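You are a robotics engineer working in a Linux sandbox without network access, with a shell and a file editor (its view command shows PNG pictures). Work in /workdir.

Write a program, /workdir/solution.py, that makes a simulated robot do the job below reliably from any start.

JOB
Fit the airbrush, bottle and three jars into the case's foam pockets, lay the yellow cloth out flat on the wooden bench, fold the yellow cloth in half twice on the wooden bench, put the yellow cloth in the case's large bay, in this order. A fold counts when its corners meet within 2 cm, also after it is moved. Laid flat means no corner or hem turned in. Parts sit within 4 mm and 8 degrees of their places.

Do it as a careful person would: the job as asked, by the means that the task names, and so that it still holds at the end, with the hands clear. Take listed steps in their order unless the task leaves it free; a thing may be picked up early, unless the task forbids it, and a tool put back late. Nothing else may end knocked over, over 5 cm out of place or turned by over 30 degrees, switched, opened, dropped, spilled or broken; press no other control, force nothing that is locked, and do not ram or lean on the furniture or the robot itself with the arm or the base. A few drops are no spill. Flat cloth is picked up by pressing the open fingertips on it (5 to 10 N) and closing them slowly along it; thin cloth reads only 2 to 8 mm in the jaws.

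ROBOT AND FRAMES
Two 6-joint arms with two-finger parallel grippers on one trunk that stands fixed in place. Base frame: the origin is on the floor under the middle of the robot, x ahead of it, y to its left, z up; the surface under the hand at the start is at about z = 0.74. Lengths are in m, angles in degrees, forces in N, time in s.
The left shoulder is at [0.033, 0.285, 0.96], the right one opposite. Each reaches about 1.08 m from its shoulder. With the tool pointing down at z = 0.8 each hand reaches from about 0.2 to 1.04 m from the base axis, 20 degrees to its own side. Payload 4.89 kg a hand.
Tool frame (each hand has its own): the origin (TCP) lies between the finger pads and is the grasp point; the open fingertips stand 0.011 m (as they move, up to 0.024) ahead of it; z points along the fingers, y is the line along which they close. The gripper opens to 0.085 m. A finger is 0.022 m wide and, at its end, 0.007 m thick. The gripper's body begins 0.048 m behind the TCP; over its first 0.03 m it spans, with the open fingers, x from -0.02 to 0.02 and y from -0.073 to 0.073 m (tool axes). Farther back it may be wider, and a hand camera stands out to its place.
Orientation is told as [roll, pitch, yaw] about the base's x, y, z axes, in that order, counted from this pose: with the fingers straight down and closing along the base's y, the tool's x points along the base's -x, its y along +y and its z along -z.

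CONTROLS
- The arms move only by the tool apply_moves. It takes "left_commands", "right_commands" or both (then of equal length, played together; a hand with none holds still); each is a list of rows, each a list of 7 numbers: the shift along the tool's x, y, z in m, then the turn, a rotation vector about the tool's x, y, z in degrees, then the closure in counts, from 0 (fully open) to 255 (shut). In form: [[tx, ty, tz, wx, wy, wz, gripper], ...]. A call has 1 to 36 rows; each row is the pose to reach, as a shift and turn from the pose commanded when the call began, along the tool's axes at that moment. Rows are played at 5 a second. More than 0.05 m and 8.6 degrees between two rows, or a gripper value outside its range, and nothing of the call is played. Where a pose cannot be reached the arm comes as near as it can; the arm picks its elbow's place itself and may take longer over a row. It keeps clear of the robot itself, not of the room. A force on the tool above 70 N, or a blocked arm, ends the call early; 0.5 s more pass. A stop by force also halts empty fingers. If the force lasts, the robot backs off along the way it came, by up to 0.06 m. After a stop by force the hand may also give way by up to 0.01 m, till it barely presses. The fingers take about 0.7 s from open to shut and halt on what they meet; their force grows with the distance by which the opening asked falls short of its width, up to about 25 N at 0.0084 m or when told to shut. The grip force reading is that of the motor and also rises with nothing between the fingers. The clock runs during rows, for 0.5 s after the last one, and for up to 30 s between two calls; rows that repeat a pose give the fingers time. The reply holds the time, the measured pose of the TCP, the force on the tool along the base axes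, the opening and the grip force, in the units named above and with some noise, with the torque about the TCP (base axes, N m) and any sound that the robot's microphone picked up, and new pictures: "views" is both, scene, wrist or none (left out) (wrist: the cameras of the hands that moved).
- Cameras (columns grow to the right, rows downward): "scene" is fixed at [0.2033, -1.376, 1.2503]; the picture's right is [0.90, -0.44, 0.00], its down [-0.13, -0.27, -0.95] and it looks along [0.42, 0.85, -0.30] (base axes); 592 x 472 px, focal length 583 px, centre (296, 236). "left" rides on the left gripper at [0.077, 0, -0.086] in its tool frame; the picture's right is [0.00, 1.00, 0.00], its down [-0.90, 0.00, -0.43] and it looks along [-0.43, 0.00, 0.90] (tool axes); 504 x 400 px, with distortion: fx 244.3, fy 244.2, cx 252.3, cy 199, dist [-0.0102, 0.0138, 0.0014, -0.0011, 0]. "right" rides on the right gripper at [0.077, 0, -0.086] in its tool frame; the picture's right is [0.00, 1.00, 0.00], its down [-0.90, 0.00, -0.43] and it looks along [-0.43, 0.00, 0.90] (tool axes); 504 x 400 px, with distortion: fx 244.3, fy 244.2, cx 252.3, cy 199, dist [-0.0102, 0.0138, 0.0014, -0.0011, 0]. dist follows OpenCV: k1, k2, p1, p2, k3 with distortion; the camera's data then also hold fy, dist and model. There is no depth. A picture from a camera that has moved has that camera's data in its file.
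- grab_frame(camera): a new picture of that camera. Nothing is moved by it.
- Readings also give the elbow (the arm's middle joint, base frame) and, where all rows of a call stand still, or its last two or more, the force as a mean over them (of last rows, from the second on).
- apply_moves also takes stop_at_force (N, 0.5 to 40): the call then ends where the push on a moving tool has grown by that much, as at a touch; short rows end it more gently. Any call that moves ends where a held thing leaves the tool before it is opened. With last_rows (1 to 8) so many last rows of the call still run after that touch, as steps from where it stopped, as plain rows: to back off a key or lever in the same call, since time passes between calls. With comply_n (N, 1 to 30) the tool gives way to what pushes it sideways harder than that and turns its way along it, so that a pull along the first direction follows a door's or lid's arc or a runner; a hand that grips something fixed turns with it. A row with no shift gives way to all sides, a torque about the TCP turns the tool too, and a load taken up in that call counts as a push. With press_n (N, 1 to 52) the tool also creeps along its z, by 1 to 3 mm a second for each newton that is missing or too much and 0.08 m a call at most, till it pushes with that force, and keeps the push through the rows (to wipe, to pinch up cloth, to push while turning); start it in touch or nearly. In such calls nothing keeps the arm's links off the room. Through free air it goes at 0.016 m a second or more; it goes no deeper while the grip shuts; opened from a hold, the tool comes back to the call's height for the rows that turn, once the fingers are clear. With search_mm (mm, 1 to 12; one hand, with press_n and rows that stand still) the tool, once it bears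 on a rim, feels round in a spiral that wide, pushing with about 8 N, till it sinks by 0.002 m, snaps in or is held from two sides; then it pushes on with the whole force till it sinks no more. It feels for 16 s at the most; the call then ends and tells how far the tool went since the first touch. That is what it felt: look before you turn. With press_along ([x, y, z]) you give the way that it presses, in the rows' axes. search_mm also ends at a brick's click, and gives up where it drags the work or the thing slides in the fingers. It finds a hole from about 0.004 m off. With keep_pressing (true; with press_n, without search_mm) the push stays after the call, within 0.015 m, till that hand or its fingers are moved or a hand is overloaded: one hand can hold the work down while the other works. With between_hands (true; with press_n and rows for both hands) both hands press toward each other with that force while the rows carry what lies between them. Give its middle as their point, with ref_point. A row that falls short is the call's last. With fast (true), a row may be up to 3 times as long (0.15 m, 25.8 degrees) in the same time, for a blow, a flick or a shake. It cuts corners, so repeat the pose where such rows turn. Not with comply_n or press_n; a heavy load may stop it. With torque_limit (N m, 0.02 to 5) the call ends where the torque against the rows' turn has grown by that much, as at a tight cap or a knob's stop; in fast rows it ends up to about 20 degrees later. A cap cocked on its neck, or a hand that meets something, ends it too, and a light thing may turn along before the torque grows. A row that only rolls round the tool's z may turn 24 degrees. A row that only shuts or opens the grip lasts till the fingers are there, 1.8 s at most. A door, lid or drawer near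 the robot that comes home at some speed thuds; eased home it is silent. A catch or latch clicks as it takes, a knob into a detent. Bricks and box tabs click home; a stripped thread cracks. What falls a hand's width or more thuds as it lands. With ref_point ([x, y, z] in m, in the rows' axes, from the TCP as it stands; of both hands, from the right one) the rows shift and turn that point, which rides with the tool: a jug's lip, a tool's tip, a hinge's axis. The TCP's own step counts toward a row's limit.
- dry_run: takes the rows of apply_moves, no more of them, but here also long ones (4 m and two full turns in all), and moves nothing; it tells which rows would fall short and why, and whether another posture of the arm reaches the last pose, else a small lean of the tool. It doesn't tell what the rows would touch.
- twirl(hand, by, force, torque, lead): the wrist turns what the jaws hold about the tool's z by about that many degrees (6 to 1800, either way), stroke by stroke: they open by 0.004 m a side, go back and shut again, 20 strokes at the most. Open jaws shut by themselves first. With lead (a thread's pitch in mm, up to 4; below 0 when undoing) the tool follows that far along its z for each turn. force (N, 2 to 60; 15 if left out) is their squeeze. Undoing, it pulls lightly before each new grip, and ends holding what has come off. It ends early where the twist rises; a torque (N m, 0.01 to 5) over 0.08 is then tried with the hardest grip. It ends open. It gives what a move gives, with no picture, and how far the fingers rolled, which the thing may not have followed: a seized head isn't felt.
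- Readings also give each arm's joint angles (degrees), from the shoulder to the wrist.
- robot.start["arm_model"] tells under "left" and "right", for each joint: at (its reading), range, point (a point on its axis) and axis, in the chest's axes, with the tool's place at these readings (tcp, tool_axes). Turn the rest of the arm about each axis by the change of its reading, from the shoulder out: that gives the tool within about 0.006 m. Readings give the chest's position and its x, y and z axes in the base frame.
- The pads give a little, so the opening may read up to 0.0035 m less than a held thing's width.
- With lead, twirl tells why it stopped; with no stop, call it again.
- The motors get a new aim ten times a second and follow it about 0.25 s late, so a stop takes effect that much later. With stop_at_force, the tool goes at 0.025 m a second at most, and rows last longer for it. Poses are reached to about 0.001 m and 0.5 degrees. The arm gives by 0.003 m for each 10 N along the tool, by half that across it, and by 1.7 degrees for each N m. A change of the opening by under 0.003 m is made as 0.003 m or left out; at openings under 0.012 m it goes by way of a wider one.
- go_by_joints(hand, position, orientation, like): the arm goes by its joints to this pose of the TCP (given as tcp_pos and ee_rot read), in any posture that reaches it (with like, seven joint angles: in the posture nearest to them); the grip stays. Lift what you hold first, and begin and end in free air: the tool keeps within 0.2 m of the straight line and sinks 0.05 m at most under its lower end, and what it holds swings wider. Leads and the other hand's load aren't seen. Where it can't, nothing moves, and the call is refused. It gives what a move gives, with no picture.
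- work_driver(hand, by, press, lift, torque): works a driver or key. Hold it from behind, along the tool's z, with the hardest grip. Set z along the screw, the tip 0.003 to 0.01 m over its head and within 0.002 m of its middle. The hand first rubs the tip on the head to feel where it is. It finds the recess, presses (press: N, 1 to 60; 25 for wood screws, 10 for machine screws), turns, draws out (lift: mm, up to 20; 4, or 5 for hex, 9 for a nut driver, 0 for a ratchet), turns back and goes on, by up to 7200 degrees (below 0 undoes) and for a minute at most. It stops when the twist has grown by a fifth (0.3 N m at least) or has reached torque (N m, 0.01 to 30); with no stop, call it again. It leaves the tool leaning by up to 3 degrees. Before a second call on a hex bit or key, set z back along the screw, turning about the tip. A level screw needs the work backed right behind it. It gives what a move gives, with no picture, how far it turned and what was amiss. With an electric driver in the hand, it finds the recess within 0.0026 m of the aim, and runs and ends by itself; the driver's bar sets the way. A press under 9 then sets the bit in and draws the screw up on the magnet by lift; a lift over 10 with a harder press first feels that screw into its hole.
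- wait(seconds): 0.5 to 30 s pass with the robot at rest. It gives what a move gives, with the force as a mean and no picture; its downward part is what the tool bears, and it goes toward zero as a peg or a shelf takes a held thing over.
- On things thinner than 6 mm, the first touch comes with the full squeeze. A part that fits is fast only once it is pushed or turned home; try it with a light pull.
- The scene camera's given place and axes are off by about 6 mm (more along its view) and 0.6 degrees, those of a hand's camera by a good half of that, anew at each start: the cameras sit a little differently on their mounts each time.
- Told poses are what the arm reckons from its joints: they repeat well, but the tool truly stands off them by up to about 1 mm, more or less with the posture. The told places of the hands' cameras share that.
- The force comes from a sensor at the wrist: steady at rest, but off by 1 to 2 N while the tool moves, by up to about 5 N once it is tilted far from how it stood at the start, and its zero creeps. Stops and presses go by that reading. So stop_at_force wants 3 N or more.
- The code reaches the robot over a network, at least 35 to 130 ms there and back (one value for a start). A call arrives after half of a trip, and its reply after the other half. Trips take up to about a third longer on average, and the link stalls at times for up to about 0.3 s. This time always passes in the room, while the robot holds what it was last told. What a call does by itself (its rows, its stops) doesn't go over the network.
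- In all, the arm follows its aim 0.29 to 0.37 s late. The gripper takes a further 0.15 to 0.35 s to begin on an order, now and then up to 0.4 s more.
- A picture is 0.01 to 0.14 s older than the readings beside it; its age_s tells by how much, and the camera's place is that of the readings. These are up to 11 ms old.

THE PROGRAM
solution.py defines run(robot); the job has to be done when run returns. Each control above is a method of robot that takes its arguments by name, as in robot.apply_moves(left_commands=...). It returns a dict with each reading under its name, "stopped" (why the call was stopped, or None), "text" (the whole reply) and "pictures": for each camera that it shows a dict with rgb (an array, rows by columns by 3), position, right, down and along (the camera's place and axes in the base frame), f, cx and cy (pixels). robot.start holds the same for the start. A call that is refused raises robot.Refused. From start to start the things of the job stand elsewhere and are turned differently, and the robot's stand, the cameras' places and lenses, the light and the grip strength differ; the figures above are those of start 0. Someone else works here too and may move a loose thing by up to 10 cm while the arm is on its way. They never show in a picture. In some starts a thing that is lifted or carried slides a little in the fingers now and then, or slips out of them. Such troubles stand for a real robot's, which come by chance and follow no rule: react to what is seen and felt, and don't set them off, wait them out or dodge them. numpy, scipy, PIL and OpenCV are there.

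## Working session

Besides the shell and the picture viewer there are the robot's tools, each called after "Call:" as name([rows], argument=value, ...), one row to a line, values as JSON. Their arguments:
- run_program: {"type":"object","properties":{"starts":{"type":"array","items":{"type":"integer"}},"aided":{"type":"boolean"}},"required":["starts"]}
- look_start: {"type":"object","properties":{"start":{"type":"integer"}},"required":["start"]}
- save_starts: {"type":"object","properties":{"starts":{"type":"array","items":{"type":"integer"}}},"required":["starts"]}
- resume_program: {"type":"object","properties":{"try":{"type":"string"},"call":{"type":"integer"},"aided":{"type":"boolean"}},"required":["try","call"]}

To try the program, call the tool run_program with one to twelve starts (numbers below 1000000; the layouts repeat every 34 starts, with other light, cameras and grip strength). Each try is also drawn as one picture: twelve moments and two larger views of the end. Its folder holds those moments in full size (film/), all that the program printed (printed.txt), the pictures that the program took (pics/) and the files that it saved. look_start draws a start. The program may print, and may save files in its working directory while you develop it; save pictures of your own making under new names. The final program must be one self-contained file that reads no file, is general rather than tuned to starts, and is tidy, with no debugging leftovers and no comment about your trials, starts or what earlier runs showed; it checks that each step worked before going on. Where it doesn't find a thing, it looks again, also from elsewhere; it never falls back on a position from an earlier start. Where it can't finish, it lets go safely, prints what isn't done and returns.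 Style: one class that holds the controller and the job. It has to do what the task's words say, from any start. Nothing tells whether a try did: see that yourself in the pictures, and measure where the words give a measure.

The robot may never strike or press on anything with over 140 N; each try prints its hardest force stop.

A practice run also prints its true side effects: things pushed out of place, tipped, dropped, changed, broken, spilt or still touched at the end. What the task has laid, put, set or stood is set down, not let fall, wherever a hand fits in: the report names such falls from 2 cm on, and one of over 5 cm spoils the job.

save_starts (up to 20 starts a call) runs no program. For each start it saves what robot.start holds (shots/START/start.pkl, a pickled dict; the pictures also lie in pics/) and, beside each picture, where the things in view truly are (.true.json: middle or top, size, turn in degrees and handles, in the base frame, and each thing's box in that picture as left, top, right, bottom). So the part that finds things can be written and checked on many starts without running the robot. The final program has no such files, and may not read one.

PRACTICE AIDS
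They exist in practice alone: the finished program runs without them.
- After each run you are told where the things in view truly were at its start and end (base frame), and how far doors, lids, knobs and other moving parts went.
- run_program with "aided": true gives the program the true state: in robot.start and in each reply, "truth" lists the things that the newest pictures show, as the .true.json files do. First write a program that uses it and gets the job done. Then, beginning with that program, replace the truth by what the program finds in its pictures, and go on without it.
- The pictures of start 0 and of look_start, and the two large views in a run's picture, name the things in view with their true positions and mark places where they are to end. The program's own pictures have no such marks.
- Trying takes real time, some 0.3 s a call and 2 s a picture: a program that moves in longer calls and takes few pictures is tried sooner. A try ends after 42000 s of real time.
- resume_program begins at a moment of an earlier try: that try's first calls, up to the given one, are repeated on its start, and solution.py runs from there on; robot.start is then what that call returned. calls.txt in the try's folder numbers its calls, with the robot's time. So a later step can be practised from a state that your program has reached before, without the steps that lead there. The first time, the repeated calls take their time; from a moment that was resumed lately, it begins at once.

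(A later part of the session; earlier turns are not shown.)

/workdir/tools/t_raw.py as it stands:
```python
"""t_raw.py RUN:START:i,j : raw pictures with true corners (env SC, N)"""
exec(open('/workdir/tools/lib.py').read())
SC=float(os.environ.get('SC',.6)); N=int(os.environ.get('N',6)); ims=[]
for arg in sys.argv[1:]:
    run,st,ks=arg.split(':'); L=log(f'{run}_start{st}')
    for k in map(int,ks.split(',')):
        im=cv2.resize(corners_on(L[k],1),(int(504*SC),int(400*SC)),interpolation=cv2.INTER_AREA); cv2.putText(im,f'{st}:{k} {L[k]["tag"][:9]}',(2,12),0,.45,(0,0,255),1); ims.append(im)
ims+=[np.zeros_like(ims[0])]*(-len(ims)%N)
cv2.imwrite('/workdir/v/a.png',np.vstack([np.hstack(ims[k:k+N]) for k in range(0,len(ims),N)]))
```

```bash
cd /workdir; cat src/60_space.py src/40_look.py; sed -n 1,168p src/30_motion.py
```

```text
    # ------------------------------------------------------------------ room on the bench

    def free(self, points, lowest=0.0, edge=True):
        """Level distance of points from the bench's ends and from all that stands higher than so much on it."""
        x, y = points[..., 0], points[..., 1]
        gaps = [self.bench.far - x, self.bench.left - y, y - self.bench.right] + [x - self.bench.near] * edge
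        return np.min(gaps + [outside(box, points) for box in self.boxes.values() if box.top > self.top + lowest], axis=0)

    def free_map(self, lowest=0.0, edge=True):
        """The same as free, as a function that is quick for very many points."""
        table = self.free(np.moveaxis(np.mgrid[0:1.3:0.003, -0.9:0.9:0.003], 0, -1), lowest, edge)
        return lambda points: table[tuple(np.moveaxis(np.clip(np.rint((points[..., :2] + [0, 0.9]) / 0.003), 0, np.array(table.shape) - 1).astype(int), -1, 0))]

    def bench_grid(self, step):
        x, y = np.mgrid[max(self.bench.near, 0.3):1.0:step, -0.45:0.55:step]
        return np.column_stack([x.ravel(), y.ravel(), np.full(x.size, self.top)])

    def within_reach(self, hand, points, nearest=0.33, farthest=0.88):
        span = np.linalg.norm((points - self.arms[hand].base)[..., :2], axis=-1)
        return (span > nearest) & (span < farthest)

    def push(self, name, away, most, from_bay=False):
        """Slides the board or the case, square to its sides, by so much at the most and not off the bench."""
        box = self.boxes[name]
        axes = turn(UP, box.yaw)
        side = int(np.argmax(np.abs(away @ axes)))
        way = axes[:, side] * np.sign(away @ axes[:, side])
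        margins = box.middle[:2] - np.abs(axes[:2, :2]) @ box.half - [self.bench.near, self.bench.right + 0.03]
        distance = min([most] + [margin / -part for margin, part in zip(margins, way) if part < -0.01])
        wall, opening = (axes @ BAY_MIDDLE @ way + BAY_SIZE[side] / 2, 0.04) if from_bay else (-box.half[side], 0.075)
        for hand in sorted(HANDS, key=lambda hand: norm(box.middle - self.arms[hand].base)):
            for grips in self.grip_choices({hand: (box.middle + (wall - 0.021) * way, np.cross(UP, way))}, opening, uneven=0.009):
                p, R = lifted(grips[hand], 0.0025)
                if distance > 0.008 and self.room(hand, p + (0.01 + distance) * way + 0.1 * UP, R) > 0:
                    self.come({hand: (p + 0.03 * UP, R)}, opening)
                    self.go(hand, p, speed=0.025, stop_at_force=6)
                    start = self.pose(hand)[0]
                    self.shift([hand], (0.01 + distance) * way, speed=0.02, stop_at_force=25)
                    box.middle = box.middle + max((self.pose(hand)[0] - start) @ way - 0.01, 0) * way
                    self.case = at_height(self.boxes["case"].middle, self.top), self.case[1]
                    self.note_packed(self.packed)
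                    self.shift([hand], -0.01 * way, speed=0.05)
                    self.rise([hand])
                    return

    def make_room(self):
        """Widens the space between the board and the case, where the cloth wouldn't lie free in it."""
        self.case_from = self.boxes["case"].middle
        grips = self.abreast(np.array([0.55, 0.0, self.top + 0.3]), CLOTH_SIDE - 2 * SIDE_IN)
        for name, other in (("board", "case"), ("case", "board")):
            lay = self.plan_spread([(grips, 0), (grips, 180)], 0.27)
            lack = ROOM_WANTED - (lay.gap if lay else -0.02)
            if "board" in self.boxes and lack > 0.008:
                here = self.boxes[name].middle
                most = min(3.5 * lack, 0.13) if name == "case" else MOST_SHIFT - norm(here - self.homes[name])
                self.push(name, here - self.boxes[other].middle, most, from_bay=name == "case")
                self.survey()

    def put_case_back(self):
        """Slides the case back, where making room has left it far from its place."""
        for _ in range(3):
            here = self.boxes["case"].middle
            if norm(here - self.homes["case"]) < MOST_SHIFT or norm(here - self.case_from) < 0.015:
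                return
            self.push("case", self.case_from - here, norm(here - self.case_from))
            self.check_case(self.close_up(self.case[0], self.top + 0.2))
        raise Trouble("the case isn't back in its place")
    # ------------------------------------------------------------------ looking

    def look(self, camera):
        """A new view, with the camera's place corrected and the robot marked as hiding what is behind it."""
        self.rest()
        view = remounted(as_view(self.robot.grab_frame(camera=camera)["pictures"][camera]), self.mount[camera])
        round_one = np.vstack([RING[::3], 0.7 * (RING[::3] + UP), 0.7 * (RING[::3] - UP), UP, -UP])
        for hand in HANDS:
            p, R = self.pose(hand)
            hide(view, [p + body @ R.T for body in gripper_bodies(self.opening(hand))])
            balls = self.outline(hand, p, R, margin=-2.0)
            if hand != camera and balls is not None:
                hide(view, [ball[:3] + 1.15 * ball[3] * round_one for ball in balls[:-3]])
        return add_colours(view, self.wood[camera]) if camera in self.wood else view

    def sweep(self, stops, height):
        """Views from both hands' cameras; each stop gives how far ahead they stand and how far to the side each does."""
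        self.rise(HANDS)
        views = []
        for x, *sides in stops:
            self.travel({hand: (np.array([x, min(y, self.bench.left - 0.16), self.top + height]), tool()) for hand, y in zip(HANDS, sides)},
                        brisk=True, opening=FULL_OPENING)
            views += [self.look(hand) for hand in HANDS]
        return views

    def calibrate(self):
        """Finds how the hands' cameras sit on their mounts, and how they show the wood."""
        told = [in_tool_axes(as_view(self.robot.start["pictures"][hand]), self.pose(hand)) for hand in HANDS]
        views = self.sweep(SURVEY_STOPS[:0:-1], SURVEY_HEIGHT)
        for k, hand in enumerate(HANDS):
            self.mount[hand] = mount_error([told[k]] + [Record(**{**vars(told[k]), "rgb": view.rgb}) for view in views[k::2]])[0]
            self.wood[hand] = wood_colour(views[k::2], self.top)
        self.wood["scene"] = wood_colour([self.look("scene")], self.top)

    def survey(self):
        """Maps the bench and the larger things on it; gives the views."""
        views = self.sweep(SURVEY_STOPS, SURVEY_HEIGHT)
        self.bench = find_bench(views, self.top)
        grid = self.bench.grid
        wood = np.nan_to_num(from_above(views, lambda view: tinted(view, "wood"), self.top, grid)) > 0.55
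        self.bench.bare = MAP_STEP * ndimage.distance_transform_edt(np.pad(closed(wood, 1), 1))[1:-1, 1:-1]
        self.heap = find_heap(views, yellow, self.top, 0.075, grid)
        found = {"board": find_board(views, self.top, grid),
                 "shirt": find_heap(views, lambda view: tinted(view, "teal"), self.top, 0.052, grid)}
        self.boxes.update({name: box for name, box in found.items() if box})
        self.cloth_at = at_height(self.heap.middle, self.top) if self.heap else None
        guess = spot_case(views, self.top, grid)
        if guess is not None:
            self.note_case(views, guess, [(6, 4, 2, 2)])
        self.homes = {**{name: box.middle for name, box in self.boxes.items()}, **self.homes}
        return views

    def note_case(self, views, guess, tries, covering=()):
        """Measures the case's place, given a guess, leaving out what parts cover; False where the views don't show it there."""
        frame = lambda x, y, yaw: (np.array([x, y, self.top]), turn(UP, yaw))
        parts = [*covering, *(seated(index, frame(*guess)) for index in self.packed)]
        views = [Record(**{**vars(view), "seen": view.seen.copy()}) for view in views]
        for view in views:
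            hide(view, [body for part in parts for body in part_bodies(part)])
        (x, y, yaw), share = max((fit_case(views, self.top, guess, reaches) for reaches in tries), key=lambda fit: fit[1])
        if share > CASE_SHARE:
            self.case = frame(x, y, yaw)
            self.boxes["case"] = box_at((x, y), yaw, CASE_SIZE, self.top + CASE_SIZE[2])
            self.note_packed(self.packed)
        return share > CASE_SHARE

    def check_case(self, views, covering=()):
        """Measures the case anew in close views."""
        return self.note_case(views, [*self.case[0][:2], heading(self.case[1][:, 0])], [(3, 2, 2), (6, 3, 2), (12, 6, 3, 2)], covering)

    def over(self, point, height, aheads, unlike=()):
        """The idle hand that looks at a point best, and its poses for that, with the fingers so far beyond the point.

        The camera is kept off the sides from which it has looked already."""
        best = None
        for lean, hand, yaw in itertools.product((0, 14, 26), self.idle(), range(-180, 180, 30)):
            frame = at_height(point, self.top), turn(np.cross(UP, [0.3, 0, 0] - at_height(point, 0)), lean)
            poses = [placed(frame, ((height - self.top + 0.001 * lean) * UP + ahead * toward(yaw), tool(yaw=yaw))) for ahead in aheads]
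            gap = min(min(self.room(hand, *pose), self.apart(self.others_parked({hand: pose}))) for pose in poses)
            merit = (min(gap, 0.015) - 3e-4 * lean - 0.004 * norm(point - self.arms[hand].base)
                     - 1e-5 * degrees_between(poses[0][1][:, 0], self.pose(hand)[1][:, 0])
                     - 0.006 * sum(degrees_between(poses[0][1][:, 0], side) < 75 for side in unlike))
            if best is None or merit > best[0]:
                best = (merit, gap, hand, poses)
        if best[1] < 0:
            raise Trouble("a place is out of the cameras' reach")
        return best[2:]

    def close_up(self, point, height):
        hand, poses = self.over(point, height, (0.06, -0.04))
        self.come({hand: poses[0]}, FULL_OPENING)
        views = [self.look(hand)]
        self.move({hand: poses[1:]}, speed=0.12)
        return views + [self.look(hand)]

    def see_cloth(self, height=0.41, looks=3):
        """The cloth's outline, from as many views as it takes to show all of it."""
        views, sides = [], []
        for _ in range(looks):
            hand, (pose,) = self.over(self.cloth_at, self.top + height, (-0.01,), sides)
            self.come({hand: pose}, FULL_OPENING)
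            views.append(self.look(hand))
            sides.append(pose[1][:, 0])
            shape = cloth_shape(views, self.ground(self.cloth_at, -0.004) + 0.002, self.cloth_at)
            if shape is None or shape.sure.mean() < 0.1:
                self.cloth_at = None
                raise Trouble("the cloth isn't where it was")
            self.cloth_at = at_height(shape.middle, self.top)
            if shape.sure.all():
                break
        return shape

    # ------------------------------------------------------------------ motion

    def pose(self, hand):
        return np.array(self.reading[hand + "_tcp_pos"], float), tool(*self.reading[hand + "_ee_rot"])

    def opening(self, hand):
        return float(self.reading[hand + "_gripper_width"])

    def force(self, hand):
        return np.array(self.reading[hand + "_ft_force"], float)

    def between(self, hand, start, end):
        """The straight way from one pose to another, rolling the wrist the way that its range allows."""
        (p0, R0), (p1, R1) = start, end
        local = R0.T @ R1
        axis = np.cross(UP, local[:, 2])
        swing = unit(axis) * np.degrees(np.arctan2(norm(axis), local[2, 2]))
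        twist = heading((Rotation.from_rotvec(-swing, degrees=True).as_matrix() @ local)[:, 0])
        place = lambda t, roll: (p0 + t * (p1 - p0),
                                 R0 @ Rotation.from_rotvec(t * swing, degrees=True).as_matrix() @ turn(UP, t * roll))
        postures = [self.posture(hand, *place(t, twist)) for t in np.linspace(0, 1, 9)]
        rolls = np.array([q.joints[5] for q in postures if q is not None])
        if len(rolls) > 1:
            extra = (rolls[-1] - rolls[0]) - wrap(np.diff(rolls)).sum()
            twist += 360.0 * round(extra / 360.0) * self.arms[hand].sign[5]
        return (lambda t: place(t, twist)), norm(p1 - p0), norm(swing), abs(twist)

    def plan(self, targets, speed, turn_speed=38.0):
        """Poses, row by row, that take the hands through their waypoints together, easing in and out."""
        legs = {}
        for hand, points in targets.items():
            points = [self.pose(hand)] + list(points)
            legs[hand] = [self.between(hand, a, b) for a, b in zip(points, points[1:])]
        count = max(len(leg) for leg in legs.values())
        lasts = [max(max(leg[k][1] / speed, np.hypot(leg[k][2], leg[k][3]) / turn_speed, 1e-4)
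                     for leg in legs.values() if k < len(leg)) for k in range(count)]
        ends = np.concatenate([[0], np.cumsum(lasts)])
        steps = int(np.ceil(ends[-1] * 5))
        pace = np.array([0.5] + [1.0] * (steps - 1) + [0.5, 0.15]) if steps > 1 else np.array([0.8, 0.2])
        rows = {hand: [] for hand in targets}
        for moment in np.cumsum(pace) / pace.sum() * ends[-1]:
            k = int(min(np.searchsorted(ends, moment, side="right") - 1, count - 1))
            for hand, leg in legs.items():
                rows[hand].append(leg[k][0](min((moment - ends[k]) / lasts[k], 1.0)) if k < len(leg) else leg[-1][0](1.0))
        return rows

    def play(self, poses, closures=None, **options):
        """Plays rows of absolute poses; True where all of them were played."""
        total = len(next(iter(poses.values())))
        calls = int(np.ceil(total / 36))
        origin = {hand: self.pose(hand) for hand in poses}
        for chunk in np.array_split(np.arange(total), calls):
            commands = {}
            for hand, rows in poses.items():
                p0, R0 = origin[hand]
                grips = (closures or {}).get(hand) or [self.closure[hand]] * total
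                commands[hand + "_commands"] = [
                    [*map(float, R0.T @ (rows[k][0] - p0)),
                     *map(float, Rotation.from_matrix(R0.T @ rows[k][1]).as_rotvec(degrees=True)), int(grips[k])]
                    for k in chunk]
                origin[hand] = rows[chunk[-1]]
                self.closure[hand] = int(grips[chunk[-1]])
            reply = self.robot.apply_moves(**commands, **options)
            self.reading.update(reply)
            if reply["stopped"] or "out of reach" in reply["text"]:
                return False
        return True

    def play_pressing(self, poses, force, closures=None, **options):
        """Plays rows while pushing down with a force, counted from what the sensors read in free air."""
        drift = np.clip(np.mean([self.unladen[hand] for hand in poses]), -2.5, 6)
        return self.play(poses, closures, press_n=float(force + drift), **options)

    def move(self, targets, speed=0.22, opening=None, turn_speed=38.0, **options):
        """Takes each hand in targets through its list of poses; the jaws go to the opening on the way."""
        if opening is not None:
            for hand in targets:
                self.closure[hand] = self.counts(opening)
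        return self.play(self.plan(targets, speed, turn_speed), **options)

    def through(self, steps, **options):
        """Takes the hands through steps, each of which has a pose for every one of them."""
        return self.move(per_hand(steps), **options)

    def hurry(self, targets, **options):
        """A brisk move, for empty hands in free air."""
        return self.move(targets, speed=0.38, turn_speed=70.0, fast=True, **options)

    def travel(self, goals, brisk=False, **options):
        """Takes the hands to their goals by the first of a few ways that keeps clear of everything."""
        raised = lambda pose, z: (at_height(pose[0], max(pose[0][2], self.top + z)), pose[1])
        ways = [[{hand: [goal] for hand, goal in goals.items()}]]
        for z in (0.18, 0.3):
            ways.append([{hand: [raised(self.pose(hand), z), raised(goal, z), goal] for hand, goal in goals.items()}])
        ways.append([{hand: [raised(self.pose(hand), 0.18), self.park(hand), raised(goal, 0.18), goal]
                      for hand, goal in goals.items()}])
        best = None
        for way in ways:
            least = self.leeway(self.plan(way[0], 0.22))
            if best is None or least > best[0] + 0.003:
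                best = (least, way[0])
            if least > 0.012:
                break
        return self.hurry(best[1], **options) if brisk else self.move(best[1], **options)

    def park(self, hand):
        x, y, yaw = {"left": (0.42, 0.42, -45), "right": (0.4, -0.56, 20)}[hand]
        return np.array([x, y, self.top + 0.28]), tool(yaw=yaw)

    @staticmethod
    def side(hand):
        return 1 if hand == "left" else -1

    def idle(self):
        return [hand for hand in HANDS if hand != self.holding]

    def others_parked(self, poses):
        """The poses, and the parking place for an idle hand that has none."""
        return {**{hand: self.park(hand) for hand in self.idle()}, **poses}

    def come(self, poses, opening):
        """Brings empty hands to their poses from above."""
        self.rise(self.idle())
        self.closure.update({hand: self.counts(opening) for hand in poses})
        over = {hand: (at_height(p, max(p[2], self.top + CLEAR_HEIGHT)), R) for hand, (p, R) in poses.items()}
        self.travel(self.others_parked(over), brisk=True)
        if any(over[hand][0][2] > poses[hand][0][2] + 0.001 for hand in poses):
            self.move({hand: [pose] for hand, pose in poses.items()}, speed=0.09)
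        self.unladen.update({hand: self.force(hand)[2] for hand, (_, R) in poses.items() if R[2, 2] < -0.98})

    def rise(self, hands):
        """Takes hands straight up, till they are clear of all that is on the bench."""
        low = [hand for hand in hands if self.pose(hand)[0][2] < self.top + CLEAR_HEIGHT - 0.005]
        if low:
            self.move({hand: [(at_height(self.pose(hand)[0], self.top + CLEAR_HEIGHT), self.pose(hand)[1])] for hand in low}, speed=0.15)

    def go(self, hand, p=None, R=None, **options):
        here, axes = self.pose(hand)
        return self.move({hand: [(here if p is None else np.asarray(p, float), axes if R is None else R)]}, **options)

    def shift(self, hands, by, **options):
        return self.move({hand: [(self.pose(hand)[0] + by, self.pose(hand)[1])] for hand in hands}, **options)

    @staticmethod
    def counts(opening):
        return int(round(np.clip(255 * (1 - opening / FULL_OPENING), 0, 255)))

    def jaws(self, hands, opening, rows=1, **options):
        """Takes the jaws to an opening, over so many rows."""
        closures = {hand: [round(c) for c in np.linspace(self.closure[hand], self.counts(opening), rows + 1)[1:]]
                    for hand in hands}
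        return self.play({hand: [self.pose(hand)] * rows for hand in hands}, closures, **options)

    def put_down(self):
        """Sets down whatever the hands hold, where they are, and takes them clear."""
        self.rest()
        hands = [hand for hand in HANDS if self.closure[hand] == 255 and self.opening(hand) > HOLDS_CLOTH]
        down_to = lambda z: {hand: [(at_height(self.pose(hand)[0], min(self.pose(hand)[0][2], self.top + z)), self.pose(hand)[1])] for hand in hands}
        if hands:
            self.move(down_to(0.17), speed=0.12)
            self.move(down_to(FINGER_REACH + 0.004), speed=0.025, stop_at_force=5)
            self.jaws(hands, max(map(self.opening, hands)) + 0.025, rows=3)
        self.holding = None
        self.rise(HANDS)

    def rest(self, seconds=0.5):
        self.reading.update(self.robot.wait(seconds=seconds))
```

```bash
cd /workdir; rm -f v/a.png; SC=.7 N=4 timeout 100 python3 tools/t_raw.py 063:117:4,8,9,13 && cat tools/ed.py
```

```text
def sub(f,a,b,n=1):
    f='/workdir/src/'+f if '/' not in f else f
    s=open(f).read(); assert s.count(a)>=1,(f,a); open(f,'w').write(s.replace(a,b,n))
def cut(f,a,b,new):
    f='/workdir/src/'+f if '/' not in f else f
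    s=open(f).read(); i=s.index(a); k=s.index(b,i) if b else len(s); open(f,'w').write(s[:i]+new+s[k:])
```

View /workdir/v/a.png

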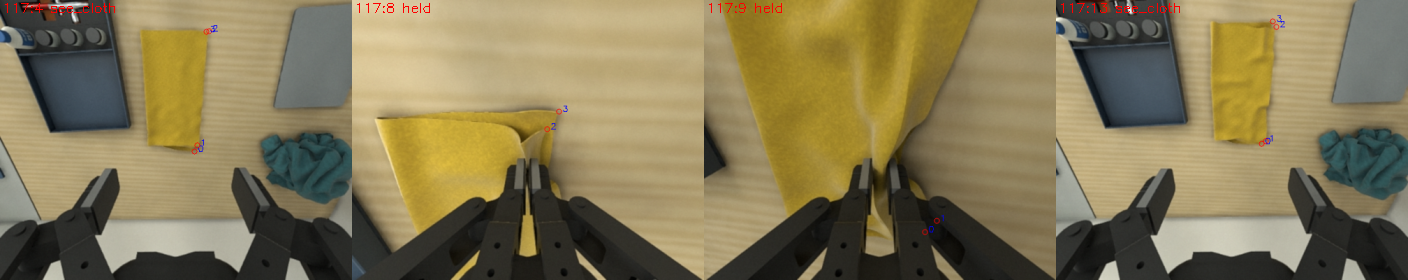

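```bash
cd /workdir; grep -h "^TIP" runs/056_start123/dev.txt | cut -c1-170 | tail -11; rm -f v/a.png; SC=.6 N=4 timeout 100 python3 tools/t_raw.py 056:123:112,113,114,115,147,148,149,150
```

```text
TIP right len 0.282 miss 0.007 grip [-48.  10. 260.] along -89 true [-53.  46. 283.] r c2 [  0. -13.  85.] w=2.9
TIP right len 0.280 miss 0.011 grip [-48.  12. 258.] along -88 true [-53.  46. 283.] r c2 [ -0. -14.  86.] w=2.9
TIP right len 0.282 miss 0.002 grip [-49.  10. 260.] along -89 true [-54.  47. 282.] r c2 [ -0. -14.  85.] w=2.9
TIP right len 0.281 miss 0.012 grip [-49.  12. 259.] along -90 true [-54.  48. 282.] r c2 [  0. -14.  85.] w=2.9
TIP right len 0.281 miss 0.014 grip [-48.  12. 259.] along -87 true [-52.  46. 283.] r c2 [  0. -14.  85.] w=2.9
TIP left len 0.268 miss 0.004 grip [-49.  14. 246.] along 30 true [-25.  24. 276.] l c3 [ -8. -38.  64.] w=4.8
TIP right len 0.271 miss 0.001 grip [-59.  -9. 250.] along -33 true [ 19. -32. 255.] r c1 [18. -0. -7.] w=3.5
TIP right len 0.275 miss 0.001 grip [-56.  -8. 253.] along -29 true [ 21. -31. 256.] r c1 [18. -1. -8.] w=3.5
TIP right len 0.276 miss 0.001 grip [-55.  -4. 254.] along -28 true [ 42. -26. 259.] r c1 [17. -1. -9.] w=3.5
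TIP right len 0.277 miss 0.001 grip [-57.   1. 255.] along -30 true [ 42. -28. 259.] r c1 [17. -1. -9.] w=3.5
TIP right len 0.279 miss 0.003 grip [-56.   2. 257.] along -33 true [ 41. -32. 260.] r c1 [ 16.  -0. -10.] w=3.2
```

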